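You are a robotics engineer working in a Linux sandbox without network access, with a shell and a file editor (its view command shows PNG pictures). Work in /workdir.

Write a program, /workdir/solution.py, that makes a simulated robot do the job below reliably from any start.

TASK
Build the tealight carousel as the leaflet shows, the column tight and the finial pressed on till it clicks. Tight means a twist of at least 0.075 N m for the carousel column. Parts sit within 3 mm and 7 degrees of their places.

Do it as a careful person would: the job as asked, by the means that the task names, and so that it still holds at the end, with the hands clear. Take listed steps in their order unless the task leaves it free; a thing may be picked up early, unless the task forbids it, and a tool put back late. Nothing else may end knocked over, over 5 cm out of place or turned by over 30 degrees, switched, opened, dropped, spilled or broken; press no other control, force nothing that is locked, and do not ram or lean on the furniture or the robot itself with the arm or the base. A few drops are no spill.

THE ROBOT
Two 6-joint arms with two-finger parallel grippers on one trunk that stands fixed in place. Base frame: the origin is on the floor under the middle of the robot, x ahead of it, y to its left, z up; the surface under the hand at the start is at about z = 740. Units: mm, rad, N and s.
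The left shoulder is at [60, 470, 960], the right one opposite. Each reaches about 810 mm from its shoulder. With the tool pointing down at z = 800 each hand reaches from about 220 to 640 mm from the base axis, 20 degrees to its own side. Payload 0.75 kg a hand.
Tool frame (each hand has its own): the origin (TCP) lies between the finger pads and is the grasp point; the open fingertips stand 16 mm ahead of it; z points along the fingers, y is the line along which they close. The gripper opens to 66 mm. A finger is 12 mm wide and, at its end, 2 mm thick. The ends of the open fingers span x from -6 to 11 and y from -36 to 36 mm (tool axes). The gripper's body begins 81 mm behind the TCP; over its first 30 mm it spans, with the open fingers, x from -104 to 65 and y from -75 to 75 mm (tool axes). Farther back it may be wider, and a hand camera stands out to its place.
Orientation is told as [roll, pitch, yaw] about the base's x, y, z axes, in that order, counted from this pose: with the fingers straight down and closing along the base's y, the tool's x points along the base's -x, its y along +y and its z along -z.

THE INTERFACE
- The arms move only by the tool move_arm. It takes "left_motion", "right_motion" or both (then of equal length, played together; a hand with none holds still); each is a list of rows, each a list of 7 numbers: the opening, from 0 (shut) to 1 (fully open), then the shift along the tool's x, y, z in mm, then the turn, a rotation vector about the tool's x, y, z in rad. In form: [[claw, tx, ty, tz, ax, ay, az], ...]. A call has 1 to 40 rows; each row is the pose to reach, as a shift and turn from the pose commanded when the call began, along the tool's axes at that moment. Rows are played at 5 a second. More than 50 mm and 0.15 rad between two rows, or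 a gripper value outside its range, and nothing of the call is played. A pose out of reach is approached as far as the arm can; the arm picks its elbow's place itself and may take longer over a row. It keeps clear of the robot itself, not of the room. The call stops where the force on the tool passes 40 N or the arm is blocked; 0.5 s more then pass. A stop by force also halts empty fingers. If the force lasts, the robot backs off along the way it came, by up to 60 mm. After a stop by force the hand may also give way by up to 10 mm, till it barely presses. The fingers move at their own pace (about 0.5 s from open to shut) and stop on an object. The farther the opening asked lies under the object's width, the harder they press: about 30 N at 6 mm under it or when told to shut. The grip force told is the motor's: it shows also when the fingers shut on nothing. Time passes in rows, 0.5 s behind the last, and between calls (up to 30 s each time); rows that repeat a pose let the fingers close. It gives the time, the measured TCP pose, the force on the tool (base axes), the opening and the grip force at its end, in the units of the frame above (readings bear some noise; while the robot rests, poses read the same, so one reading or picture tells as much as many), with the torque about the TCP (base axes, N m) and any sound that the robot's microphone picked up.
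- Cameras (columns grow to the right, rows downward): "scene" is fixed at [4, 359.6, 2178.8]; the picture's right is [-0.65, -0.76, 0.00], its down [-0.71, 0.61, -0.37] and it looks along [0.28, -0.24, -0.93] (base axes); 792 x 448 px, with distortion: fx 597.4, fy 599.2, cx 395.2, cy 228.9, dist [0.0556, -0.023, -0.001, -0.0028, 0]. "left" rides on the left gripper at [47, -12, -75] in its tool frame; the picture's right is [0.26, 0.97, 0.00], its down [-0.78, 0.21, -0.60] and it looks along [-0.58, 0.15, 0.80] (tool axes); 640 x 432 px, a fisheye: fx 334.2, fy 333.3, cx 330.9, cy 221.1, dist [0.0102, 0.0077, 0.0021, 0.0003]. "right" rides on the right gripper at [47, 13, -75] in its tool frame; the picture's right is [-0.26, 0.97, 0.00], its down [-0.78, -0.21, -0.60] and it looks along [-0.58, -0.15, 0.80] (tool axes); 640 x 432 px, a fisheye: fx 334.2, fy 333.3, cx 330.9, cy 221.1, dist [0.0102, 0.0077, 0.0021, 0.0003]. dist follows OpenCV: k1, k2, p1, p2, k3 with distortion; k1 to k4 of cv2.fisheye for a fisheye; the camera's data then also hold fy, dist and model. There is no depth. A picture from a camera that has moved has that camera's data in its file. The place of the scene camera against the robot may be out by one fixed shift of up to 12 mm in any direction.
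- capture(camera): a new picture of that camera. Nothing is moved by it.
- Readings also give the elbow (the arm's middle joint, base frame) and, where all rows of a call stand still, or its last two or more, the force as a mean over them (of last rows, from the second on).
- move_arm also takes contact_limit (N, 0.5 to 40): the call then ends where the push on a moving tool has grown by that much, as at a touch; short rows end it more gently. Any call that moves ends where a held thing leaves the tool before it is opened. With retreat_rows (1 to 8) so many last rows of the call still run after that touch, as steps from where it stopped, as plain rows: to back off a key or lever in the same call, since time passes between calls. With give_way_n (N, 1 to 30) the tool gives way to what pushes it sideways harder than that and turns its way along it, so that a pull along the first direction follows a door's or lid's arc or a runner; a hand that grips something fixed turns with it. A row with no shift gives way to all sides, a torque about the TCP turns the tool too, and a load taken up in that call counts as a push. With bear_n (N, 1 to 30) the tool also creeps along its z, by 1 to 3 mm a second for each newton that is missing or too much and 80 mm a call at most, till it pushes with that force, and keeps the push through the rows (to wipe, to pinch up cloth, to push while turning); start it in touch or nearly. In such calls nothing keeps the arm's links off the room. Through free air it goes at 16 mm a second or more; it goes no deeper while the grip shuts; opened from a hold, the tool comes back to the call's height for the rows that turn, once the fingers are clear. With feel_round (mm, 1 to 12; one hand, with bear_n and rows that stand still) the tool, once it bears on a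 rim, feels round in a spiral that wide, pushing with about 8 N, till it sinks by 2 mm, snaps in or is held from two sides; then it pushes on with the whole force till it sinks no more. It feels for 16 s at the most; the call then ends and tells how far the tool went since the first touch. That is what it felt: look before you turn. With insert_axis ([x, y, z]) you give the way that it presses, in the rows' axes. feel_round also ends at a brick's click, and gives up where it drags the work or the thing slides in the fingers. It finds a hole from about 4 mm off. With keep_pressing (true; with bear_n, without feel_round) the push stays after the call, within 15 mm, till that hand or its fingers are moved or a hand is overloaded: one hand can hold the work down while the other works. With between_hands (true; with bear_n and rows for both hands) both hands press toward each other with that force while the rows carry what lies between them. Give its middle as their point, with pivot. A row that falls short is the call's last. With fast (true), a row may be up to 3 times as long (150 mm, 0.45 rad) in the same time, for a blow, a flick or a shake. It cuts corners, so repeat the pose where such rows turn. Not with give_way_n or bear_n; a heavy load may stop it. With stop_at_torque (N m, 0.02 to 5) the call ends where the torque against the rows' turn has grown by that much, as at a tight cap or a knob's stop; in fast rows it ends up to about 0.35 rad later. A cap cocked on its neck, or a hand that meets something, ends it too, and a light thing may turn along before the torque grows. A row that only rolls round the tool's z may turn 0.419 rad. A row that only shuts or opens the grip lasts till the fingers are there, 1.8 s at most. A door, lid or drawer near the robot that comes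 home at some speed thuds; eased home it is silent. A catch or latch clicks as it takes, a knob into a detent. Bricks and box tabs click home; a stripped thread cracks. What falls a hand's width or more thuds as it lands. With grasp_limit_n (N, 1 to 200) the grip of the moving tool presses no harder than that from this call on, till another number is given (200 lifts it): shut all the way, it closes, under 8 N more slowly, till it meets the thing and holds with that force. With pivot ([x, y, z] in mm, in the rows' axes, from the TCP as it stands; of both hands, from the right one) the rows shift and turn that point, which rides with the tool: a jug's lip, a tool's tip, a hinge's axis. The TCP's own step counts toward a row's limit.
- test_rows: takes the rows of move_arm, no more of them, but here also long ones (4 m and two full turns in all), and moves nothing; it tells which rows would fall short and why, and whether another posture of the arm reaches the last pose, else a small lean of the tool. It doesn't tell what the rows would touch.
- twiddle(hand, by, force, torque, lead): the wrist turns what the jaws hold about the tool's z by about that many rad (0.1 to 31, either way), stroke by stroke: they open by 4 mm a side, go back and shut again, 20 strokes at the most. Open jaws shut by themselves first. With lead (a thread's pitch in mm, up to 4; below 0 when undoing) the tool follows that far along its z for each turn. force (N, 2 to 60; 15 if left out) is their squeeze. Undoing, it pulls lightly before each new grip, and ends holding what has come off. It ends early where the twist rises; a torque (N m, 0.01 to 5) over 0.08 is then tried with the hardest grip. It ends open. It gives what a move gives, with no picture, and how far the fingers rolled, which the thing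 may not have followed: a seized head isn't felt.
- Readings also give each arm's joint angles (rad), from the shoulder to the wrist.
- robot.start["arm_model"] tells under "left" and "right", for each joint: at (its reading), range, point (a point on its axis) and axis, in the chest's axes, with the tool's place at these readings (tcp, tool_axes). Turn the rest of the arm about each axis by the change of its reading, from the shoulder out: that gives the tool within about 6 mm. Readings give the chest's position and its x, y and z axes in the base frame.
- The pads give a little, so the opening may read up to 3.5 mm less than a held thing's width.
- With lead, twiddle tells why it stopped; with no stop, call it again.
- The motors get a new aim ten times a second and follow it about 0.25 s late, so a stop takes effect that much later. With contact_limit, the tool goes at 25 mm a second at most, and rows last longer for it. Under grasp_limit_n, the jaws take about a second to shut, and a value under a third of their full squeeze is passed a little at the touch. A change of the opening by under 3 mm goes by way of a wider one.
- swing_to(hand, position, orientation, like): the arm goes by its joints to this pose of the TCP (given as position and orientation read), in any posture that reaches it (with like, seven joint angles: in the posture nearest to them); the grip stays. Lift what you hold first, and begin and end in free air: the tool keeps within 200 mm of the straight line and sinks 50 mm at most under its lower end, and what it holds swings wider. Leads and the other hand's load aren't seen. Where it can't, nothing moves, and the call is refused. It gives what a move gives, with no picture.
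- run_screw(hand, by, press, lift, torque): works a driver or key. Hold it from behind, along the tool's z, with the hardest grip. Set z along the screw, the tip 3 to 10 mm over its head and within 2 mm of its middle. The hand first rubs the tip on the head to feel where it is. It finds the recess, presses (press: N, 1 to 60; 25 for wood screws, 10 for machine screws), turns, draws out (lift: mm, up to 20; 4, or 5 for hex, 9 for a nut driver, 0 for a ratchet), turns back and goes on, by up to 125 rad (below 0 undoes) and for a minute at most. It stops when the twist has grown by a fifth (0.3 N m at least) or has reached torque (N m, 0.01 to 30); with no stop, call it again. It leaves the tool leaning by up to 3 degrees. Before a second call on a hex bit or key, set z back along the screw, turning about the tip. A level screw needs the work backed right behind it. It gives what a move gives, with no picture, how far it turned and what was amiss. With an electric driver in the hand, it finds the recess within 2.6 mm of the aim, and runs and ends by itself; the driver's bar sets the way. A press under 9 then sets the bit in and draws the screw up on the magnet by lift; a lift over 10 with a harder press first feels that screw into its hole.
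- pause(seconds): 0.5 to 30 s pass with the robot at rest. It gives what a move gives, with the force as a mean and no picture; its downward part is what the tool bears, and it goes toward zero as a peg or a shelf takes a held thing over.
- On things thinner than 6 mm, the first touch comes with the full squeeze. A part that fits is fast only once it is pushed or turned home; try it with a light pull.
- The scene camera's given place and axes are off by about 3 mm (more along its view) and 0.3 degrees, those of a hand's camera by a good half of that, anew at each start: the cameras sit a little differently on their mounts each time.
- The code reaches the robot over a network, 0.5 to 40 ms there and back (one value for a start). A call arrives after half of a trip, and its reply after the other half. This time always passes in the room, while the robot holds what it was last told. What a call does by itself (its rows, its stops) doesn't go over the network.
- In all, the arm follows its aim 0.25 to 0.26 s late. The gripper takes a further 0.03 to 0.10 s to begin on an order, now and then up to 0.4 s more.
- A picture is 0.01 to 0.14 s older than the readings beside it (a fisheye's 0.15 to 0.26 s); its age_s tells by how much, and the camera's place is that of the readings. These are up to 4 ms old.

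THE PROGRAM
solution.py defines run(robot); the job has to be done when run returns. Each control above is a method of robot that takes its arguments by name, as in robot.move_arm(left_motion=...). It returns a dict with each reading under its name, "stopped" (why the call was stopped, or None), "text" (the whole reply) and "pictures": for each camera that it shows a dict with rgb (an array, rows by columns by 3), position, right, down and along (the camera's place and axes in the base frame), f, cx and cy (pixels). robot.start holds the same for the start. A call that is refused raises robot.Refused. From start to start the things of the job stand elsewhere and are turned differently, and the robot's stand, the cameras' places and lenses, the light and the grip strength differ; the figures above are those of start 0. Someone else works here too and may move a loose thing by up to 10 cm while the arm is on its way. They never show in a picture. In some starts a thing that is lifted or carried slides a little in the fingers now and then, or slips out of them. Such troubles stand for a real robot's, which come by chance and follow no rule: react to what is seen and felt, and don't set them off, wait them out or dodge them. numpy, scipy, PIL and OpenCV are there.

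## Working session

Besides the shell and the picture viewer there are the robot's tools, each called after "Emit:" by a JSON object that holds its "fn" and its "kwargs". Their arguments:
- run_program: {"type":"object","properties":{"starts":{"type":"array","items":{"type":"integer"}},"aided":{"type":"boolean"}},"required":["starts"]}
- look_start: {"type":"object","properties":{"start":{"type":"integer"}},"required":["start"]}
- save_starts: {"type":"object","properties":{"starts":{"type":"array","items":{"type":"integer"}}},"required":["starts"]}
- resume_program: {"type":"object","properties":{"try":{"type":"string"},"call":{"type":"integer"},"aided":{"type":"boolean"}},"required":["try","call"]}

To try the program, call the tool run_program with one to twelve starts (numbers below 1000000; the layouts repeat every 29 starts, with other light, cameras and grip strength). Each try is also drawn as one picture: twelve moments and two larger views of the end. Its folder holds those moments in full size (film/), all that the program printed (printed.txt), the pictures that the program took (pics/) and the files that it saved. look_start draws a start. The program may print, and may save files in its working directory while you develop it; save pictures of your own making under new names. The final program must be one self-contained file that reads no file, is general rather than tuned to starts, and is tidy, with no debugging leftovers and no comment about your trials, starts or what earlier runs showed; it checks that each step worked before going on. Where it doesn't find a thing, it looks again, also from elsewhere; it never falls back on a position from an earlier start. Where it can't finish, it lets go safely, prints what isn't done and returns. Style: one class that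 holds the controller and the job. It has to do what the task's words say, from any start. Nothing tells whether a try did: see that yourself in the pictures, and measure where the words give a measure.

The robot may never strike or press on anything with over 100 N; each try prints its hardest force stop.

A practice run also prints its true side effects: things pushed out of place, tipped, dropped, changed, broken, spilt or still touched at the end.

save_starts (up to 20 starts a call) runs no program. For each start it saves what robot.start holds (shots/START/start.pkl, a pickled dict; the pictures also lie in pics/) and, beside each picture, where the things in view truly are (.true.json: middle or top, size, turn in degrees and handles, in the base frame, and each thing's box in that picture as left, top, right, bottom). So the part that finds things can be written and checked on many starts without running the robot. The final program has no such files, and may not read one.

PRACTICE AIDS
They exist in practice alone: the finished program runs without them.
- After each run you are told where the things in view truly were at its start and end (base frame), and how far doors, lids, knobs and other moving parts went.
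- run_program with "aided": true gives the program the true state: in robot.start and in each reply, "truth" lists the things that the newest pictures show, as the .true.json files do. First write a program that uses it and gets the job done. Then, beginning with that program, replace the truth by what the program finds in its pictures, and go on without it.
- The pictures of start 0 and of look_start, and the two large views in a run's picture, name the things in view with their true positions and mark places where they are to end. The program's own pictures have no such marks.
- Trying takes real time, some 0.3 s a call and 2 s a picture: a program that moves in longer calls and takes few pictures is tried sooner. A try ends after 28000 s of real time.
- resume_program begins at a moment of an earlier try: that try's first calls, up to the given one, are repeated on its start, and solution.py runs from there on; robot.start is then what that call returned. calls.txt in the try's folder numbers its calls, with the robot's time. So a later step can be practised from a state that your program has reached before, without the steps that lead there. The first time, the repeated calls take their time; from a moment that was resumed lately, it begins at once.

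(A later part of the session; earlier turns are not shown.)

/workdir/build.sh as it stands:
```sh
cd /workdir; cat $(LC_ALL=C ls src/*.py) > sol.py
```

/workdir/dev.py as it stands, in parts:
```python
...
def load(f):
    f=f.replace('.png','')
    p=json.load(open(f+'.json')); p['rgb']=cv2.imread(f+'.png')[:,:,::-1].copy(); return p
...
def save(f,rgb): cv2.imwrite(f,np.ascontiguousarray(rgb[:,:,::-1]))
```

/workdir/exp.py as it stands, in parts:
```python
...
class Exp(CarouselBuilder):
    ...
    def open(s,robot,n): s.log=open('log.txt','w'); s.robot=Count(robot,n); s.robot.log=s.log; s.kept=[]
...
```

```bash
cd /workdir && sh build.sh && cmp sol.py runs/047_start2022/sol.py && cp sol.py good_047.py && cp -r src src_047 && cp sol.py solution.py && diff good_044.py sol.py; python3 -m pyflakes sol.py 2>&1 | head -3
```

```text
7a8
> from contextlib import suppress
907c908
< def seats(host, places, entry, point=0, slack=2.3, force=4, spins=24, over=0, clicks=False):
---
> def seats(host, places, entry, point=0, slack=1.6, force=4, spins=24, over=0, clicks=False):
916c917
<     'tealight': seats('base', [shift(*centre) for centre in RINGS], 5, slack=2.9),
---
>     'tealight': seats('base', [shift(*centre) for centre in RINGS], 5, slack=2.5),
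924a926,927
> # The turns by which the hub may be set for a hand; it lags by the play between the open fingers.
> HUB_TURNS, HUB_LAG = (.7, -.7, 1.1, -1.1), .17
926c929,930
< MOST_ATTEMPTS, MOST_STEPS = 10, 90
---
> # Each attempt at a step, up to the boldest, accepts tighter grasps and presses a little harder.
> BOLDEST, MOST_ATTEMPTS, MOST_STEPS = 8, 14, 100
1633c1637,1638
<         """Goes to a true pose over what is in the way."""
---
>         """Goes to a true pose over what is in the way. Rows are steps from the last aim, so
>         their errors add up; a swing on the spot sets the aim anew."""
1640a1646,1647
>         with suppress(self.robot.Refused):
>             self.swing(hand, goal)
1772c1779,1780
<                 costs[:, i] += tightness(hand_room(hand, poses[i] @ grasp.pose, grasp.width + 14, points))
---
>                 costs[:, i] += tightness(min(hand_room(hand, poses[i] @ grasp.pose @ shift(z=-back),
>                                                        grasp.width + 14, points) + back / 20 for back in (0, 40)))
1854a1863,1887
>     def turning_pick(self):
>         """If no free seat of the hub suits a hand that has a loose vane on its side: the best
>         way to get a hand's fingers round a fitted vane, with the turn that makes a seat suit. Or None."""
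>         hub = self.parts('hub')[0]
>         hands = {hand for hand in HANDS for vane in self.parts('vane', False) if SIDE[hand] * vane.pose[1, 3] > 0}
> 
>         def cost_after(turn):
>             before = hub.pose
>             self.put_at(hub, before @ frame(rot_z(turn)))
>             uses = self.fittings('vane')
>             self.put_at(hub, before)
>             return min((use.cost for hand in hands for use in uses[hand]), default=0)
> 
>         if cost_after(0) < 15:
>             return None
>         turn = min(HUB_TURNS, key=lambda turn: 8 * abs(turn) + sum(
>             cost_after(turn - lag * np.sign(turn)) for lag in (0, HUB_LAG, 1.5 * HUB_LAG)))
>         step, picks = hub.pose @ frame(rot_z(turn)) @ inverse(hub.pose), []
>         for vane in self.riders(hub):
>             picks.append(self.best_pick([vane], {hand: [
>                 Record(grasp=grasp, turn=turn,
>                        cost=self.reach_costs(hand, (step @ vane.pose @ grasp.pose)[None], [30 * UP])[1][0])
>                 for grasp in GRASPS['vane'][0] if grasp.fits] for hand in HANDS}, 20))
>         return min(filter(None, picks), key=lambda pick: pick.cost, default=None)
> 
1904c1937
<             self.see_carousel(self.look(hand))
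---
>             self.see_rotors(self.look(hand))
2017c2050
<             if home or bearing and (not offsets or left > seat.entry + 4):
---
>             if home or left > seat.entry + 15 or bearing and (not offsets or left > seat.entry + 4):
2115c2148
<                 if self.advance(attempt):
---
>                 if self.advance(min(attempt, BOLDEST)):
2194a2228,2229
>         if kind == 'vane' and attempt % 2 == 0 and (pick := self.turning_pick()):
>             self.turn_hub(pick)
2217c2252
<         self.check_seat(thing, [view], MOST_TILT + .02 * attempt)
---
>         self.check_seat(thing, [view], attempt)
2219a2255,2267
>     def turn_hub(self, pick):
>         """Turns the hub with the open fingers astride one of its vanes."""
>         hand, hub = pick.hand, self.parts('hub')[0]
>         pick.opening = min(pick.opening, pick.grasp.width + 9)
>         self.setbacks.append(pick)
>         self.close_in(pick)
>         for _ in range(3):
>             self.put_at(hub, hub.pose @ frame(rot_z(pick.use.turn / 3)))
>             self.move(hand, pick.thing.pose @ pick.held_at, 4)
>         self.back_off(hand, pick.grasp.approach)
>         self.nudged_rotors.add('hub')
>         self.see_rotors(self.look(hand))
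> 
2227,2228c2275,2278
<     def check_seat(self, thing, views, tilt=2 * MOST_TILT):
<         """Makes sure that a fitted part sits in its place; if not, it counts as loose again."""
---
>     def check_seat(self, thing, views, leeway=6):
>         """Makes sure that a fitted part sits in its place; if not, it counts as loose again.
>         leeway allows for the errors of the views, from 0 for a close look."""
>         slack, tilt = SEATS[thing.kind].slack + .1 * leeway, MOST_TILT + .02 * leeway
2232c2282
<             if seen.trust > TRUST and off[2] < SEATS[thing.kind].slack and np.linalg.norm(off[3:5]) < tilt:
---
>             if seen.trust > TRUST and off[2] < slack and np.linalg.norm(off[3:5]) < tilt:
python3.13: No module named pyflakes
```

Emit:
{"fn": "run_program", "kwargs": {"starts": [2036,2037,2038,2039,2040,2041,2042,2043,2044,2045,2051,2063]}}

```text
start 2036: the program ran to its end; ended at 1092 s after 790 calls; force stops 0; side effects: none; picture: runs/048_start2036/film.png
truly, at the start (base frame, mm): beeswax tealight middle [273.0, 58.0, 755.0], turned 66.0 degrees; beeswax tealight middle [283.0, 178.0, 756.0], turned 50.0 degrees; beeswax tealight middle [303.0, -216.0, 756.0], turned -178.0 degrees; beeswax tealight middle [322.0, -369.0, 756.0], turned -86.0 degrees; carousel base middle [484.0, -50.0, 764.0], turned -90.0 degrees; green deck middle [507.0, 259.0, 761.0], turned 14.0 degrees; wooden tulip middle [418.0, -279.0, 767.0], turned -83.0 degrees; wooden tulip middle [654.0, -416.0, 759.0], turned -119.0 degrees; wooden tulip middle [483.0, -185.0, 767.0], turned 28.0 degrees; vane hub middle [564.0, -210.0, 758.0], turned -90.0 degrees; card vane middle [615.0, 377.0, 747.0], turned 32.0 degrees; card vane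 middle [317.0, 321.0, 752.0], turned 102.0 degrees; card vane middle [405.0, 145.0, 769.0], turned 0.0 degrees; card vane middle [355.0, -438.0, 752.0], turned 2.0 degrees; card vane middle [508.0, -346.0, 762.0], turned -108.0 degrees; card vane middle [511.0, -489.0, 747.0], turned -49.0 degrees
truly, at the end (base frame, mm): beeswax tealight middle [425.0, 25.0, 778.0], turned 154.0 degrees; beeswax tealight middle [335.0, 33.0, 778.0], turned -22.0 degrees; beeswax tealight middle [327.0, -56.0, 778.0], turned -137.0 degrees; beeswax tealight middle [416.0, -65.0, 778.0], turned -166.0 degrees; carousel base middle [376.0, -16.0, 764.0], turned -96.0 degrees; green deck middle [375.0, -16.0, 827.0], turned 18.0 degrees; wooden tulip middle [370.0, -42.0, 837.0], turned -111.0 degrees; wooden tulip middle [401.0, -7.0, 837.0], turned -111.0 degrees; wooden tulip middle [355.0, 2.0, 837.0], turned -40.0 degrees; vane hub middle [376.0, -16.0, 870.0], turned -79.0 degrees; card vane middle [364.0, 43.0, 881.0], turned 101.0 degrees; card vane middle [433.0, -35.0, 881.0], turned -19.0 degrees; card vane middle [319.0, 4.0, 881.0], turned 161.0 degrees; card vane middle [421.0, 24.0, 881.0], turned 41.0 degrees; card vane middle [331.0, -55.0, 881.0], turned -139.0 degrees; card vane middle [388.0, -74.0, 881.0], turned -79.0 degrees
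Trying again: the tealight is no longer there.
The carousel is built.

start 2037: the program ran to its end; ended at 1218 s after 867 calls; force stops 0; side effects: none; picture: runs/048_start2037/film.png
truly, at the start (base frame, mm): beeswax tealight middle [293.0, 153.0, 756.0], turned -7.0 degrees; beeswax tealight middle [330.0, 254.0, 756.0], turned 162.0 degrees; beeswax tealight middle [316.0, 67.0, 756.0], turned -49.0 degrees; beeswax tealight middle [312.0, -45.0, 756.0], turned 37.0 degrees; carousel base middle [484.0, 0.0, 764.0], turned -90.0 degrees; green deck middle [639.0, 349.0, 759.0], turned -8.0 degrees; wooden tulip middle [615.0, 24.0, 767.0], turned -1.0 degrees; wooden tulip middle [499.0, -299.0, 767.0], turned -21.0 degrees; wooden tulip middle [282.0, -281.0, 767.0], turned 30.0 degrees; vane hub middle [512.0, -175.0, 758.0], turned 77.0 degrees; card vane middle [404.0, 315.0, 769.0], turned 0.0 degrees; card vane middle [516.0, 412.0, 754.0], turned -6.0 degrees; card vane middle [403.0, 192.0, 770.0], turned -102.0 degrees; card vane middle [639.0, -355.0, 751.0], turned -47.0 degrees; card vane middle [481.0, -429.0, 747.0], turned -160.0 degrees; card vane middle [357.0, -317.0, 769.0], turned -145.0 degrees
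truly, at the end (base frame, mm): beeswax tealight middle [322.0, 54.0, 778.0], turned -40.0 degrees; beeswax tealight middle [412.0, 47.0, 778.0], turned 8.0 degrees; beeswax tealight middle [405.0, -43.0, 778.0], turned 23.0 degrees; beeswax tealight middle [315.0, -36.0, 778.0], turned 35.0 degrees; carousel base middle [363.0, 6.0, 764.0], turned -94.0 degrees; green deck middle [364.0, 5.0, 827.0], turned -121.0 degrees; wooden tulip middle [350.0, 29.0, 837.0], turned -34.0 degrees; wooden tulip middle [350.0, -18.0, 837.0], turned -35.0 degrees; wooden tulip middle [390.0, 5.0, 837.0], turned 169.0 degrees; vane hub middle [363.0, 5.0, 870.0], turned 83.0 degrees; card vane middle [371.0, 65.0, 881.0], turned 83.0 degrees; card vane middle [418.0, 28.0, 881.0], turned 23.0 degrees; card vane middle [315.0, 41.0, 881.0], turned 143.0 degrees; card vane middle [411.0, -31.0, 881.0], turned -37.0 degrees; card vane middle [308.0, -18.0, 881.0], turned -157.0 degrees; card vane middle [356.0, -54.0, 881.0], turned -97.0 degrees
The carousel is built.

start 2038: the program ran to its end; ended at 1319 s after 913 calls; force stops 0; side effects: none; picture: runs/048_start2038/film.png
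truly, at the start (base frame, mm): beeswax tealight middle [512.0, 134.0, 756.0], turned 103.0 degrees; beeswax tealight middle [482.0, 198.0, 756.0], turned -173.0 degrees; beeswax tealight middle [478.0, -131.0, 756.0], turned -11.0 degrees; beeswax tealight middle [303.0, -243.0, 756.0], turned 38.0 degrees; carousel base middle [484.0, 0.0, 764.0], turned -90.0 degrees; green deck middle [523.0, 274.0, 761.0], turned 87.0 degrees; wooden tulip middle [320.0, -84.0, 767.0], turned 157.0 degrees; wooden tulip middle [615.0, -354.0, 767.0], turned 27.0 degrees; wooden tulip middle [508.0, -430.0, 759.0], turned 128.0 degrees; vane hub middle [516.0, -325.0, 758.0], turned -26.0 degrees; card vane middle [489.0, 420.0, 751.0], turned 123.0 degrees; card vane middle [387.0, 408.0, 751.0], turned 43.0 degrees; card vane middle [293.0, 222.0, 762.0], turned 85.0 degrees; card vane middle [297.0, -153.0, 752.0], turned -47.0 degrees; card vane middle [324.0, 113.0, 762.0], turned 88.0 degrees; card vane middle [380.0, -398.0, 753.0], turned -19.0 degrees
truly, at the end (base frame, mm): beeswax tealight middle [464.0, 16.0, 778.0], turned 86.0 degrees; beeswax tealight middle [374.0, 26.0, 778.0], turned -69.0 degrees; beeswax tealight middle [453.0, -74.0, 778.0], turned -44.0 degrees; beeswax tealight middle [364.0, -63.0, 778.0], turned 34.0 degrees; carousel base middle [414.0, -24.0, 764.0], turned -96.0 degrees; green deck middle [413.0, -24.0, 827.0], turned 154.0 degrees; wooden tulip middle [389.0, -13.0, 837.0], turned 136.0 degrees; wooden tulip middle [435.0, -9.0, 837.0], turned 53.0 degrees; wooden tulip middle [415.0, -51.0, 837.0], turned -89.0 degrees; vane hub middle [414.0, -24.0, 870.0], turned 75.0 degrees; card vane middle [429.0, 34.0, 881.0], turned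 75.0 degrees; card vane middle [356.0, -40.0, 881.0], turned -165.0 degrees; card vane middle [472.0, -9.0, 881.0], turned 15.0 degrees; card vane middle [399.0, -82.0, 881.0], turned -105.0 degrees; card vane middle [372.0, 18.0, 881.0], turned 135.0 degrees; card vane middle [456.0, -67.0, 881.0], turned -45.0 degrees
Trying again: the deck is no longer there.
Trying again: the fingers missed the vane.
The carousel is built.

start 2039: the program ran to its end; ended at 1275 s after 898 calls; force stops 0; side effects: none; picture: runs/048_start2039/film.png
truly, at the start (base frame, mm): beeswax tealight middle [450.0, -136.0, 756.0], turned -152.0 degrees; beeswax tealight middle [495.0, 142.0, 756.0], turned -144.0 degrees; beeswax tealight middle [318.0, -314.0, 756.0], turned 145.0 degrees; beeswax tealight middle [304.0, -227.0, 756.0], turned -52.0 degrees; carousel base middle [484.0, 0.0, 764.0], turned -90.0 degrees; green deck middle [554.0, 245.0, 761.0], turned -90.0 degrees; wooden tulip middle [292.0, -151.0, 767.0], turned 145.0 degrees; wooden tulip middle [506.0, -279.0, 767.0], turned 118.0 degrees; wooden tulip middle [359.0, -143.0, 767.0], turned 73.0 degrees; vane hub middle [527.0, -219.0, 758.0], turned -172.0 degrees; card vane middle [378.0, 397.0, 751.0], turned 59.0 degrees; card vane middle [578.0, 339.0, 762.0], turned -135.0 degrees; card vane middle [444.0, 210.0, 762.0], turned 164.0 degrees; card vane middle [438.0, -228.0, 762.0], turned 94.0 degrees; card vane middle [302.0, -59.0, 762.0], turned 79.0 degrees; card vane middle [492.0, -415.0, 751.0], turned -73.0 degrees
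truly, at the end (base frame, mm): beeswax tealight middle [416.0, -35.0, 778.0], turned -154.0 degrees; beeswax tealight middle [335.0, 63.0, 778.0], turned -93.0 degrees; beeswax tealight middle [425.0, 54.0, 778.0], turned -116.0 degrees; beeswax tealight middle [326.0, -26.0, 778.0], turned 4.0 degrees; carousel base middle [375.0, 13.0, 764.0], turned -96.0 degrees; green deck middle [375.0, 13.0, 827.0], turned 173.0 degrees; wooden tulip middle [391.0, 34.0, 837.0], turned 130.0 degrees; wooden tulip middle [386.0, -12.0, 837.0], turned -138.0 degrees; wooden tulip middle [348.0, 16.0, 837.0], turned -19.0 degrees; vane hub middle [375.0, 14.0, 870.0], turned -93.0 degrees; card vane middle [325.0, 47.0, 881.0], turned 147.0 degrees; card vane middle [425.0, -19.0, 881.0], turned -33.0 degrees; card vane middle [379.0, 74.0, 881.0], turned 87.0 degrees; card vane middle [429.0, 40.0, 881.0], turned 27.0 degrees; card vane middle [372.0, -46.0, 881.0], turned -93.0 degrees; card vane middle [321.0, -13.0, 881.0], turned -153.0 degrees
The carousel is built.

start 2040: the program ran to its end; ended at 1259 s after 894 calls; force stops 0; side effects: none; picture: runs/048_start2040/film.png
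truly, at the start (base frame, mm): beeswax tealight middle [301.0, 229.0, 756.0], turned 164.0 degrees; beeswax tealight middle [426.0, 83.0, 756.0], turned -145.0 degrees; beeswax tealight middle [274.0, -229.0, 755.0], turned -81.0 degrees; beeswax tealight middle [306.0, -391.0, 756.0], turned -65.0 degrees; carousel base middle [484.0, -50.0, 764.0], turned -90.0 degrees; green deck middle [554.0, 195.0, 761.0], turned -90.0 degrees; wooden tulip middle [474.0, -480.0, 759.0], turned -144.0 degrees; wooden tulip middle [393.0, -413.0, 767.0], turned -44.0 degrees; wooden tulip middle [533.0, -327.0, 767.0], turned 145.0 degrees; vane hub middle [480.0, -415.0, 758.0], turned -143.0 degrees; card vane middle [456.0, 238.0, 762.0], turned -41.0 degrees; card vane middle [354.0, 363.0, 751.0], turned 126.0 degrees; card vane middle [405.0, 145.0, 769.0], turned 0.0 degrees; card vane middle [325.0, 38.0, 762.0], turned -56.0 degrees; card vane middle [454.0, -226.0, 762.0], turned 33.0 degrees; card vane middle [614.0, -451.0, 749.0], turned 177.0 degrees
truly, at the end (base frame, mm): beeswax tealight middle [324.0, 30.0, 778.0], turned 103.0 degrees; beeswax tealight middle [410.0, 5.0, 778.0], turned -150.0 degrees; beeswax tealight middle [299.0, -55.0, 778.0], turned -168.0 degrees; beeswax tealight middle [386.0, -81.0, 778.0], turned 92.0 degrees; carousel base middle [355.0, -25.0, 764.0], turned -106.0 degrees; green deck middle [355.0, -25.0, 827.0], turned -168.0 degrees; wooden tulip middle [328.0, -31.0, 837.0], turned 156.0 degrees; wooden tulip middle [363.0, 0.0, 837.0], turned 3.0 degrees; wooden tulip middle [373.0, -46.0, 837.0], turned -147.0 degrees; vane hub middle [354.0, -25.0, 870.0], turned 176.0 degrees; card vane middle [414.0, -29.0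, 881.0], turned -4.0 degrees; card vane middle [388.0, 25.0, 881.0], turned 56.0 degrees; card vane middle [295.0, -21.0, 881.0], turned 176.0 degrees; card vane middle [328.0, 29.0, 881.0], turned 116.0 degrees; card vane middle [381.0, -79.0, 881.0], turned -64.0 degrees; card vane middle [321.0, -75.0, 881.0], turned -124.0 degrees
Trying again: the fingers missed the tealight.
The carousel is built.

start 2041: the program ran to its end; ended at 1295 s after 912 calls; force stops 0; side effects: none; picture: runs/048_start2041/film.png
truly, at the start (base frame, mm): beeswax tealight middle [577.0, 203.0, 756.0], turned 136.0 degrees; beeswax tealight middle [330.0, 39.0, 756.0], turned 26.0 degrees; beeswax tealight middle [403.0, 57.0, 756.0], turned 25.0 degrees; beeswax tealight middle [426.0, -62.0, 756.0], turned -114.0 degrees; carousel base middle [570.0, -71.0, 764.0], turned -176.0 degrees; green deck middle [685.0, 236.0, 760.0], turned -174.0 degrees; wooden tulip middle [587.0, -410.0, 767.0], turned -114.0 degrees; wooden tulip middle [515.0, -468.0, 759.0], turned -108.0 degrees; wooden tulip middle [689.0, -338.0, 759.0], turned -55.0 degrees; vane hub middle [518.0, 91.0, 758.0], turned 74.0 degrees; card vane middle [436.0, 280.0, 761.0], turned 165.0 degrees; card vane middle [478.0, 186.0, 755.0], turned -11.0 degrees; card vane middle [550.0, 346.0, 751.0], turned -167.0 degrees; card vane middle [571.0, -301.0, 755.0], turned -125.0 degrees; card vane middle [340.0, -178.0, 753.0], turned 143.0 degrees; card vane middle [656.0, -442.0, 752.0], turned -101.0 degrees
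truly, at the end (base frame, mm): beeswax tealight middle [447.0, 45.0, 778.0], turned 133.0 degrees; beeswax tealight middle [452.0, -44.0, 778.0], turned -6.0 degrees; beeswax tealight middle [357.0, 40.0, 778.0], turned 85.0 degrees; beeswax tealight middle [363.0, -50.0, 778.0], turned -114.0 degrees; carousel base middle [404.0, -2.0, 764.0], turned -177.0 degrees; green deck middle [404.0, -2.0, 827.0], turned 178.0 degrees; wooden tulip middle [417.0, -26.0, 837.0], turned -26.0 degrees; wooden tulip middle [377.0, -1.0, 837.0], turned -160.0 degrees; wooden tulip middle [418.0, 21.0, 837.0], turned -11.0 degrees; vane hub middle [405.0, -2.0, 870.0], turned 97.0 degrees; card vane middle [398.0, 57.0, 881.0], turned 97.0 degrees; card vane middle [460.0, -26.0, 881.0], turned -23.0 degrees; card vane middle [350.0, 21.0, 881.0], turned 157.0 degrees; card vane middle [357.0, -38.0, 881.0], turned -143.0 degrees; card vane middle [453.0, 34.0, 881.0], turned 37.0 degrees; card vane middle [412.0, -62.0, 881.0], turned -83.0 degrees
The carousel is built.

start 2042: the program ran to its end; ended at 1199 s after 846 calls; force stops 0; side effects: none; picture: runs/048_start2042/film.png
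truly, at the start (base frame, mm): beeswax tealight middle [270.0, 267.0, 754.0], turned -66.0 degrees; beeswax tealight middle [324.0, 35.0, 756.0], turned 160.0 degrees; beeswax tealight middle [282.0, -73.0, 756.0], turned 78.0 degrees; beeswax tealight middle [309.0, -300.0, 756.0], turned -133.0 degrees; carousel base middle [498.0, -31.0, 764.0], turned -91.0 degrees; green deck middle [652.0, 312.0, 758.0], turned 144.0 degrees; wooden tulip middle [311.0, -234.0, 767.0], turned -171.0 degrees; wooden tulip middle [379.0, -374.0, 767.0], turned -80.0 degrees; wooden tulip middle [559.0, -146.0, 767.0], turned -97.0 degrees; vane hub middle [489.0, -455.0, 750.0], turned 18.0 degrees; card vane middle [280.0, 132.0, 758.0], turned 103.0 degrees; card vane middle [409.0, 418.0, 747.0], turned 15.0 degrees; card vane middle [441.0, 172.0, 755.0], turned -17.0 degrees; card vane middle [405.0, -195.0, 769.0], turned 0.0 degrees; card vane middle [501.0, -249.0, 762.0], turned 115.0 degrees; card vane middle [405.0, -315.0, 769.0], turned 0.0 degrees
truly, at the end (base frame, mm): beeswax tealight middle [433.0, 27.0, 778.0], turned 16.0 degrees; beeswax tealight middle [344.0, 38.0, 778.0], turned 112.0 degrees; beeswax tealight middle [332.0, -51.0, 778.0], turned 104.0 degrees; beeswax tealight middle [422.0, -62.0, 778.0], turned -14.0 degrees; carousel base middle [383.0, -12.0, 764.0], turned -97.0 degrees; green deck middle [382.0, -12.0, 827.0], turned 43.0 degrees; wooden tulip middle [388.0, -39.0, 837.0], turned 141.0 degrees; wooden tulip middle [356.0, -4.0, 837.0], turned 168.0 degrees; wooden tulip middle [402.0, 6.0, 837.0], turned -81.0 degrees; vane hub middle [382.0, -12.0, 870.0], turned 168.0 degrees; card vane middle [364.0, 45.0, 881.0],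 turned 108.0 degrees; card vane middle [422.0, 33.0, 881.0], turned 48.0 degrees; card vane middle [324.0, 1.0, 881.0], turned 168.0 degrees; card vane middle [401.0, -69.0, 881.0], turned -72.0 degrees; card vane middle [441.0, -24.0, 881.0], turned -12.0 degrees; card vane middle [342.0, -56.0, 881.0], turned -132.0 degrees
The carousel is built.

start 2043: the program ran to its end; ended at 1214 s after 870 calls; force stops 0; side effects: none; picture: runs/048_start2043/film.png
truly, at the start (base frame, mm): beeswax tealight middle [571.0, 305.0, 756.0], turned 143.0 degrees; beeswax tealight middle [462.0, 125.0, 756.0], turned 170.0 degrees; beeswax tealight middle [426.0, -134.0, 756.0], turned -160.0 degrees; beeswax tealight middle [323.0, 2.0, 756.0], turned 133.0 degrees; carousel base middle [484.0, 0.0, 764.0], turned -90.0 degrees; green deck middle [451.0, 447.0, 753.0], turned 175.0 degrees; wooden tulip middle [344.0, -212.0, 767.0], turned -28.0 degrees; wooden tulip middle [326.0, -329.0, 767.0], turned -108.0 degrees; wooden tulip middle [445.0, -188.0, 767.0], turned -161.0 degrees; vane hub middle [508.0, -163.0, 758.0], turned 167.0 degrees; card vane middle [298.0, 358.0, 753.0], turned 125.0 degrees; card vane middle [452.0, 217.0, 755.0], turned 48.0 degrees; card vane middle [283.0, 226.0, 753.0], turned 111.0 degrees; card vane middle [512.0, -276.0, 762.0], turned -98.0 degrees; card vane middle [509.0, -399.0, 751.0], turned -32.0 degrees; card vane middle [637.0, -333.0, 751.0], turned -151.0 degrees
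truly, at the end (base frame, mm): beeswax tealight middle [415.0, -35.0, 778.0], turned 112.0 degrees; beeswax tealight middle [331.0, 61.0, 778.0], turned 124.0 degrees; beeswax tealight middle [326.0, -28.0, 778.0], turned -121.0 degrees; beeswax tealight middle [421.0, 56.0, 778.0], turned 70.0 degrees; carousel base middle [373.0, 14.0, 764.0], turned -94.0 degrees; green deck middle [373.0, 13.0, 827.0], turned 77.0 degrees; wooden tulip middle [379.0, 40.0, 837.0], turned -130.0 degrees; wooden tulip middle [392.0, -5.0, 837.0], turned 101.0 degrees; wooden tulip middle [346.0, 6.0, 837.0], turned 143.0 degrees; vane hub middle [372.0, 14.0, 870.0], turned 109.0 degrees; card vane middle [431.0, 2.0, 881.0], turned -11.0 degrees; card vane middle [314.0, 26.0, 881.0], turned 169.0 degrees; card vane middle [353.0, 71.0, 881.0], turned 109.0 degrees; card vane middle [412.0, 59.0, 881.0], turned 49.0 degrees; card vane middle [392.0, -43.0, 881.0], turned -71.0 degrees; card vane middle [333.0, -31.0, 881.0], turned -131.0 degrees
The carousel is built.

start 2044: the program ran to its end; ended at 1338 s after 926 calls; force stops 0; side effects: none; picture: runs/048_start2044/film.png
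truly, at the start (base frame, mm): beeswax tealight middle [616.0, -112.0, 756.0], turned -180.0 degrees; beeswax tealight middle [308.0, 254.0, 756.0], turned -157.0 degrees; beeswax tealight middle [324.0, -135.0, 756.0], turned -70.0 degrees; beeswax tealight middle [307.0, -52.0, 756.0], turned -15.0 degrees; carousel base middle [484.0, -100.0, 764.0], turned -90.0 degrees; green deck middle [453.0, 55.0, 761.0], turned 4.0 degrees; wooden tulip middle [657.0, -386.0, 759.0], turned 149.0 degrees; wooden tulip middle [643.0, -470.0, 759.0], turned 5.0 degrees; wooden tulip middle [287.0, -372.0, 767.0], turned 113.0 degrees; vane hub middle [523.0, -255.0, 758.0], turned -2.0 degrees; card vane middle [405.0, 215.0, 769.0], turned 0.0 degrees; card vane middle [286.0, 72.0, 752.0], turned 55.0 degrees; card vane middle [429.0, 299.0, 751.0], turned -137.0 degrees; card vane middle [436.0, -267.0, 762.0], turned -16.0 degrees; card vane middle [322.0, -479.0, 761.0], turned 145.0 degrees; card vane middle [489.0, -523.0, 751.0], turned 70.0 degrees
truly, at the end (base frame, mm): beeswax tealight middle [429.0, 25.0, 778.0], turned 164.0 degrees; beeswax tealight middle [338.0, 27.0, 778.0], turned -152.0 degrees; beeswax tealight middle [426.0, -65.0, 778.0], turned -169.0 degrees; beeswax tealight middle [335.0, -63.0, 778.0], turned -63.0 degrees; carousel base middle [382.0, -19.0, 764.0], turned -92.0 degrees; green deck middle [382.0, -19.0, 827.0], turned -81.0 degrees; wooden tulip middle [357.0, -9.0, 837.0], turned 33.0 degrees; wooden tulip middle [386.0, -46.0, 837.0], turned -69.0 degrees; vane hub middle [382.0, -19.0, 870.0], turned 51.0 degrees; card vane middle [403.0, -75.0, 881.0], turned -69.0 degrees; card vane middle [420.0, 28.0, 881.0],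 turned 51.0 degrees; card vane middle [361.0, 37.0, 881.0], turned 111.0 degrees; card vane middle [344.0, -65.0, 881.0], turned -129.0 degrees; card vane middle [441.0, -29.0, 881.0], turned -9.0 degrees; card vane middle [323.0, -9.0, 881.0], turned 171.0 degrees; carousel column middle [382.0, -19.0, 830.0], turned -69.0 degrees
The carousel is built.

start 2045: the program ran to its end; ended at 1227 s after 856 calls; force stops 0; side effects: none; picture: runs/048_start2045/film.png
truly, at the start (base frame, mm): beeswax tealight middle [538.0, 152.0, 756.0], turned 111.0 degrees; beeswax tealight middle [552.0, -122.0, 756.0], turned -87.0 degrees; beeswax tealight middle [437.0, 132.0, 756.0], turned 136.0 degrees; beeswax tealight middle [547.0, -252.0, 756.0], turned 2.0 degrees; carousel base middle [534.0, 0.0, 764.0], turned -90.0 degrees; green deck middle [352.0, 301.0, 761.0], turned -99.0 degrees; wooden tulip middle [557.0, -335.0, 767.0], turned -32.0 degrees; wooden tulip middle [454.0, -353.0, 767.0], turned -156.0 degrees; wooden tulip middle [470.0, -204.0, 767.0], turned 156.0 degrees; vane hub middle [633.0, -156.0, 758.0], turned -116.0 degrees; card vane middle [716.0, 338.0, 751.0], turned -8.0 degrees; card vane middle [544.0, 414.0, 754.0], turned -12.0 degrees; card vane middle [479.0, 237.0, 755.0], turned -13.0 degrees; card vane middle [708.0, -295.0, 751.0], turned -24.0 degrees; card vane middle [393.0, -228.0, 764.0], turned -76.0 degrees; card vane middle [351.0, -84.0, 753.0], turned 124.0 degrees
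truly, at the end (base frame, mm): beeswax tealight middle [452.0, 42.0, 778.0], turned 111.0 degrees; beeswax tealight middle [447.0, -47.0, 778.0], turned -85.0 degrees; beeswax tealight middle [361.0, 46.0, 778.0], turned 92.0 degrees; beeswax tealight middle [358.0, -43.0, 778.0], turned -3.0 degrees; carousel base middle [404.0, 0.0, 764.0], turned -92.0 degrees; green deck middle [404.0, -1.0, 827.0], turned -84.0 degrees; wooden tulip middle [426.0, 16.0, 837.0], turned -9.0 degrees; wooden tulip middle [380.0, 11.0, 837.0], turned -93.0 degrees; wooden tulip middle [407.0, -28.0, 837.0], turned -122.0 degrees; vane hub middle [404.0, -1.0, 870.0], turned -64.0 degrees; card vane middle [464.0, -5.0, 881.0], turned -4.0 degrees; card vane middle [438.0, 49.0, 881.0], turned 56.0 degrees; card vane middle [344.0, 3.0, 881.0], turned 176.0 degrees; card vane middle [431.0, -54.0, 881.0], turned -64.0 degrees; card vane middle [371.0, -50.0, 881.0], turned -124.0 degrees; card vane middle [378.0, 53.0, 881.0], turned 116.0 degrees
The carousel is built.

start 2051: the program ran to its end; ended at 1253 s after 879 calls; force stops 0; side effects: none; picture: runs/048_start2051/film.png
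truly, at the start (base frame, mm): beeswax tealight middle [270.0, 87.0, 754.0], turned 58.0 degrees; beeswax tealight middle [492.0, -212.0, 756.0], turned -42.0 degrees; beeswax tealight middle [370.0, 73.0, 756.0], turned 24.0 degrees; beeswax tealight middle [307.0, -317.0, 756.0], turned -57.0 degrees; carousel base middle [529.0, 16.0, 764.0], turned 89.0 degrees; green deck middle [435.0, 428.0, 757.0], turned 17.0 degrees; wooden tulip middle [603.0, -431.0, 759.0], turned 109.0 degrees; wooden tulip middle [650.0, -368.0, 759.0], turned 120.0 degrees; wooden tulip middle [604.0, -158.0, 767.0], turned -86.0 degrees; vane hub middle [748.0, -251.0, 750.0], turned 59.0 degrees; card vane middle [517.0, 291.0, 762.0], turned -10.0 degrees; card vane middle [405.0, 255.0, 769.0], turned 0.0 degrees; card vane middle [353.0, 173.0, 759.0], turned -18.0 degrees; card vane middle [405.0, -195.0, 769.0], turned 0.0 degrees; card vane middle [366.0, -437.0, 750.0], turned -157.0 degrees; card vane middle [493.0, -280.0, 762.0], turned 2.0 degrees
truly, at the end (base frame, mm): beeswax tealight middle [432.0, 20.0, 778.0], turned 112.0 degrees; beeswax tealight middle [396.0, -61.0, 778.0], turned -140.0 degrees; beeswax tealight middle [350.0, 56.0, 778.0], turned 11.0 degrees; beeswax tealight middle [313.0, -26.0, 778.0], turned -46.0 degrees; carousel base middle [373.0, -2.0, 764.0], turned 66.0 degrees; green deck middle [373.0, -2.0, 827.0], turned -119.0 degrees; wooden tulip middle [360.0, -26.0, 837.0], turned 153.0 degrees; wooden tulip middle [400.0, -2.0, 837.0], turned -117.0 degrees; vane hub middle [372.0, -3.0, 870.0], turned 122.0 degrees; card vane middle [404.0, -54.0, 881.0], turned -58.0 degrees; card vane middle [341.0, 49.0, 881.0], turned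 122.0 degrees; card vane middle [401.0, 50.0, 881.0], turned 62.0 degrees; card vane middle [312.0, -4.0, 881.0], turned -178.0 degrees; card vane middle [432.0, -1.0, 881.0], turned 2.0 degrees; card vane middle [344.0, -55.0, 881.0], turned -118.0 degrees; carousel column middle [373.0, -2.0, 830.0], turned -150.0 degrees
The carousel is built.

start 2063: the program ran to its end; ended at 1368 s after 917 calls; force stops 0; side effects: none; picture: runs/048_start2063/film.png
truly, at the start (base frame, mm): beeswax tealight middle [343.0, 144.0, 756.0], turned 105.0 degrees; beeswax tealight middle [405.0, -14.0, 756.0], turned 103.0 degrees; beeswax tealight middle [358.0, -288.0, 756.0], turned 81.0 degrees; beeswax tealight middle [341.0, 219.0, 756.0], turned -142.0 degrees; carousel base middle [573.0, -14.0, 764.0], turned 173.0 degrees; green deck middle [707.0, 309.0, 758.0], turned -12.0 degrees; wooden tulip middle [406.0, -393.0, 759.0], turned 168.0 degrees; wooden tulip middle [713.0, -371.0, 759.0], turned -118.0 degrees; wooden tulip middle [362.0, -366.0, 767.0], turned 102.0 degrees; vane hub middle [661.0, -256.0, 758.0], turned -3.0 degrees; card vane middle [463.0, 422.0, 750.0], turned 6.0 degrees; card vane middle [477.0, 278.0, 760.0], turned 102.0 degrees; card vane middle [575.0, 434.0, 750.0], turned 22.0 degrees; card vane middle [618.0, -445.0, 747.0], turned -122.0 degrees; card vane middle [488.0, -203.0, 761.0], turned 152.0 degrees; card vane middle [529.0, -345.0, 755.0], turned -110.0 degrees
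truly, at the end (base frame, mm): beeswax tealight middle [386.0, 65.0, 778.0], turned 48.0 degrees; beeswax tealight middle [343.0, -14.0, 778.0], turned -135.0 degrees; beeswax tealight middle [423.0, -56.0, 778.0], turned -29.0 degrees; beeswax tealight middle [465.0, 23.0, 778.0], turned -87.0 degrees; carousel base middle [404.0, 4.0, 764.0], turned 152.0 degrees; green deck middle [404.0, 4.0, 827.0], turned -21.0 degrees; wooden tulip middle [383.0, -12.0, 837.0], turned -51.0 degrees; wooden tulip middle [429.0, -5.0, 837.0], turned 114.0 degrees; vane hub middle [404.0, 5.0, 870.0], turned 12.0 degrees; card vane middle [423.0, 62.0, 881.0], turned 72.0 degrees; card vane middle [364.0, 49.0, 881.0], turned 132.0 degrees; card vane middle [462.0, 17.0, 881.0], turned 12.0 degrees; card vane middle [444.0, -40.0, 881.0], turned -48.0 degrees; card vane middle [385.0, -52.0, 881.0], turned -108.0 degrees; card vane middle [345.0, -8.0, 881.0], turned -168.0 degrees; carousel column middle [404.0, 4.0, 830.0], turned -68.0 degrees
The carousel is built.
```

```bash
cd /workdir && cmp solution.py good_047.py && echo same && wc -l solution.py && python -c "import ast;ast.parse(open('solution.py').read());print('ok')" && grep -n "open(\|truth\|import " solution.py | head -30; ls runs | tail -14
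```

```text
same
2384 solution.py
ok
7:import time
8:from contextlib import suppress
9:from itertools import product
10:from types import SimpleNamespace as Record
12:import cv2
13:import numpy as np
14:from numpy.linalg import inv as inverse
15:from scipy.spatial import ConvexHull, cKDTree
16:from scipy.spatial.transform import Rotation
047_start2033
047_start2035
048_start2036
048_start2037
048_start2038
048_start2039
048_start2040
048_start2041
048_start2042
048_start2043
048_start2044
048_start2045
048_start2051
048_start2063
```

View /workdir/runs/048_start2038/film.png

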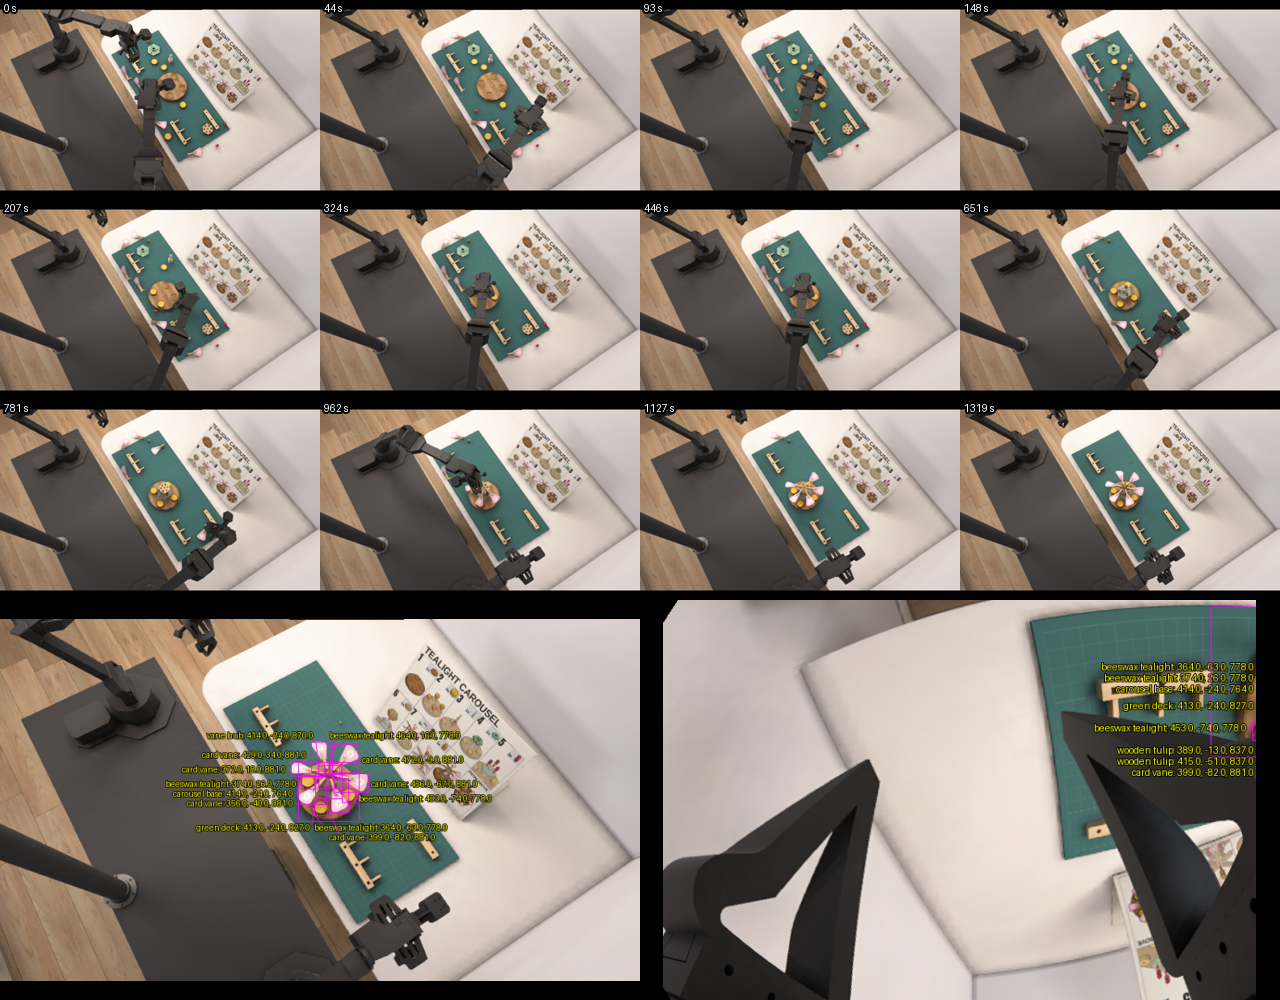

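```bash
cd /workdir && ls runs/048_start2038 runs/048_start2038/film; for d in runs/048_*; do echo "== $d"; cat $d/printed.txt | cut -c1-200 | tail -12; done
```

```text
runs/048_start2038:
calls.txt
film
film.png
pics
printed.txt
solution.py

runs/048_start2038/film:
00_0s.png
01_44s.png
02_93s.png
03_148s.png
04_207s.png
05_324s.png
06_446s.png
07_651s.png
08_781s.png
09_962s.png
10_1127s.png
11_1319s.png
== runs/048_start2036
Trying again: the tealight is no longer there.
The carousel is built.
== runs/048_start2037
The carousel is built.
== runs/048_start2038
Trying again: the deck is no longer there.
Trying again: the fingers missed the vane.
The carousel is built.
== runs/048_start2039
The carousel is built.
== runs/048_start2040
Trying again: the fingers missed the tealight.
The carousel is built.
== runs/048_start2041
The carousel is built.
== runs/048_start2042
The carousel is built.
== runs/048_start2043
The carousel is built.
== runs/048_start2044
The carousel is built.
== runs/048_start2045
The carousel is built.
== runs/048_start2051
The carousel is built.
== runs/048_start2063
The carousel is built.
```

```bash
cd /workdir && python -c "
from PIL import Image
fs=['00_0s','04_207s','07_651s','11_1319s']
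ims=[Image.open('runs/048_start2038/film/%s.png'%f) for f in fs]
print(ims[0].size)
w,h=ims[0].size
s=w/640
box=[int(v*s) for v in (270,50,400,170)]
out=Image.new('RGB',(1040,960))
for i,im in enumerate(ims):
    out.paste(im.crop(box).resize((520,480),Image.LANCZOS),((i%2)*520,(i//2)*480))
out.save('/tmp/speck.png')
"; ls shots | head -40; python - <<'E'
import json,glob
f=sorted(glob.glob('/workdir/shots/8/pics/*scene*.true.json'))
print(f)
if f:
    d=json.load(open(f[0]))
    for t in (d if isinstance(d,list) else d.get('things',d)):
        print(str(t)[:200])
E
```

```text
(640, 400)
0
1
10
11
12
13
14
15
16
17
18
19
2
20
21
22
23
24
25
26
27
28
29
3
30
31
4
5
6
7
8
9
['/workdir/shots/8/pics/000_scene.true.json']
{'name': 'beeswax tealight', 'centre': [512.0, 134.0, 756.0], 'size': [38.0, 38.0, 17.0], 'yaw': 103.0, 'tilt': 0, 'foot_top_z': [748.0, 765.0], 'box': [312, 192, 328, 209]}
{'name': 'beeswax tealight', 'centre': [482.0, 198.0, 756.0], 'size': [38.0, 38.0, 17.0], 'yaw': -173.0, 'tilt': 0, 'foot_top_z': [748.0, 765.0], 'box': [287, 209, 304, 223]}
{'name': 'beeswax tealight', 'centre': [478.0, -131.0, 756.0], 'size': [38.0, 38.0, 17.0], 'yaw': -11.0, 'tilt': 0, 'foot_top_z': [748.0, 765.0], 'box': [420, 188, 436, 204]}
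{'name': 'beeswax tealight', 'centre': [303.0, -243.0, 756.0], 'size': [38.0, 38.0, 17.0], 'yaw': 38.0, 'tilt': 0, 'foot_top_z': [748.0, 765.0], 'box': [479, 249, 495, 266]}
{'name': 'carousel base', 'centre': [484.0, 0.0, 764.0], 'size': [180.0, 180.0, 33.0], 'yaw': -90.0, 'tilt': 0, 'foot_top_z': [748.0, 781.0], 'box': [339, 167, 412, 239]}
{'name': 'green deck', 'centre': [523.0, 274.0, 761.0], 'size': [74.0, 85.0, 26.0], 'yaw': 87.0, 'tilt': 0, 'foot_top_z': [748.0, 774.0], 'box': [247, 193, 264, 213]}
{'name': 'wooden tulip', 'centre': [320.0, -84.0, 767.0], 'size': [15.0, 15.0, 39.0], 'yaw': 157.0, 'tilt': 0, 'foot_top_z': [748.0, 787.0], 'box': [418, 257, 424, 265]}
{'name': 'wooden tulip', 'centre': [615.0, -354.0, 767.0], 'size': [15.0, 15.0, 39.0], 'yaw': 27.0, 'tilt': 0, 'foot_top_z': [748.0, 787.0], 'box': [503, 124, 509, 134]}
{'name': 'wooden tulip', 'centre': [508.0, -430.0, 759.0], 'size': [15.0, 15.0, 39.0], 'yaw': 128.0, 'tilt': 0, 'foot_top_z': [740.0, 779.0], 'box': [541, 161, 548, 170]}
{'name': 'vane hub', 'centre': [516.0, -325.0, 758.0], 'size': [54.0, 62.0, 20.0], 'yaw': -26.0, 'tilt': 0, 'foot_top_z': [748.0, 768.0], 'box': [489, 157, 515, 183]}
{'name': 'card vane', 'centre': [489.0, 420.0, 751.0], 'size': [91.0, 45.0, 33.0], 'yaw': 123.0, 'tilt': 33, 'foot_top_z': [713.0, 789.0], 'box': [187, 215, 219, 248]}
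{'name': 'card vane', 'centre': [387.0, 408.0, 751.0], 'size': [91.0, 45.0, 33.0], 'yaw': 43.0, 'tilt': 37, 'foot_top_z': [713.0, 790.0], 'box': [195, 254, 214, 272]}
{'name': 'card vane', 'centre': [293.0, 222.0, 762.0], 'size': [91.0, 45.0, 33.0], 'yaw': 85.0, 'tilt': 88, 'foot_top_z': [729.0, 794.0], 'box': [275, 287, 315, 304]}
{'name': 'card vane', 'centre': [297.0, -153.0, 752.0], 'size': [91.0, 45.0, 33.0], 'yaw': -47.0, 'tilt': 41, 'foot_top_z': [723.0, 782.0], 'box': [437, 248, 468, 285]}
{'name': 'card vane', 'centre': [324.0, 113.0, 762.0], 'size': [91.0, 45.0, 33.0], 'yaw': 88.0, 'tilt': 88, 'foot_top_z': [729.0, 794.0], 'box': [320, 265, 359, 284]}
{'name': 'card vane', 'centre': [380.0, -398.0, 753.0], 'size': [91.0, 45.0, 33.0], 'yaw': -19.0, 'tilt': 24, 'foot_top_z': [718.0, 788.0], 'box': [533, 200, 553, 215]}
```

View /tmp/speck.png

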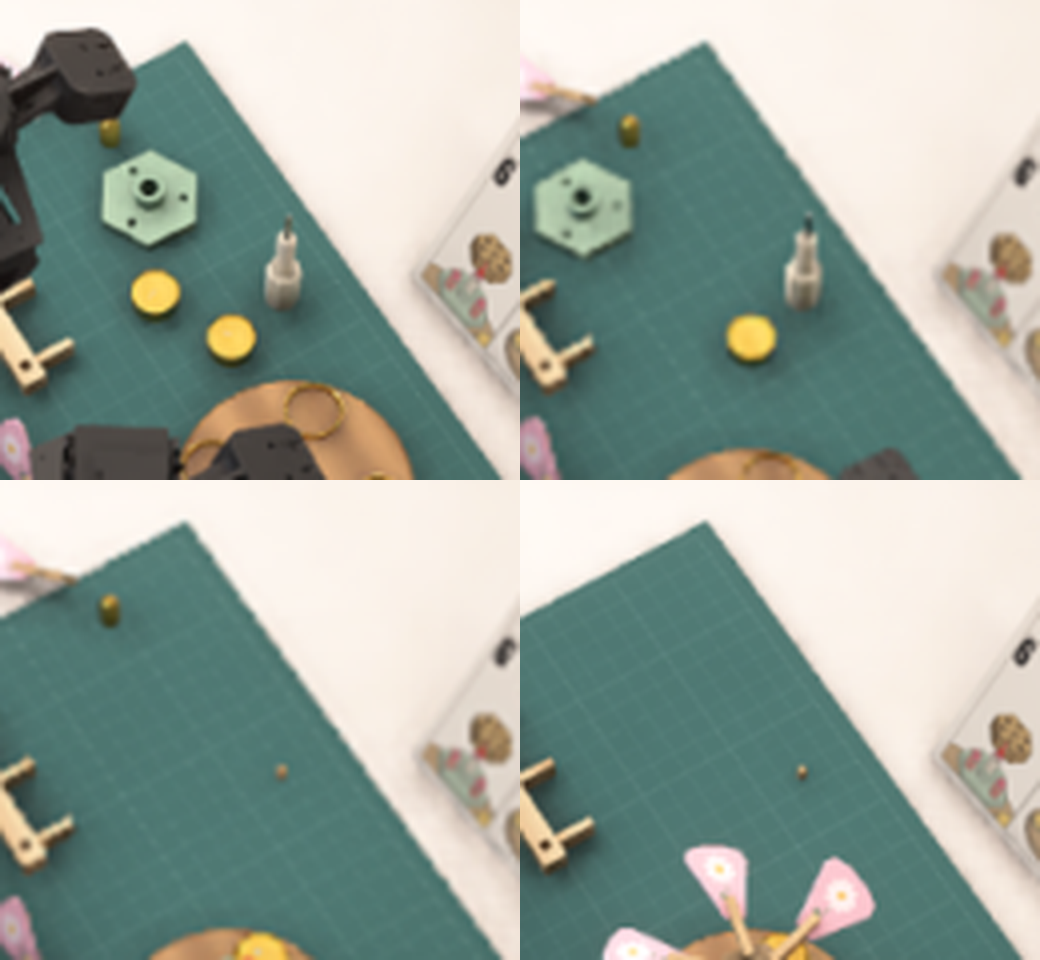

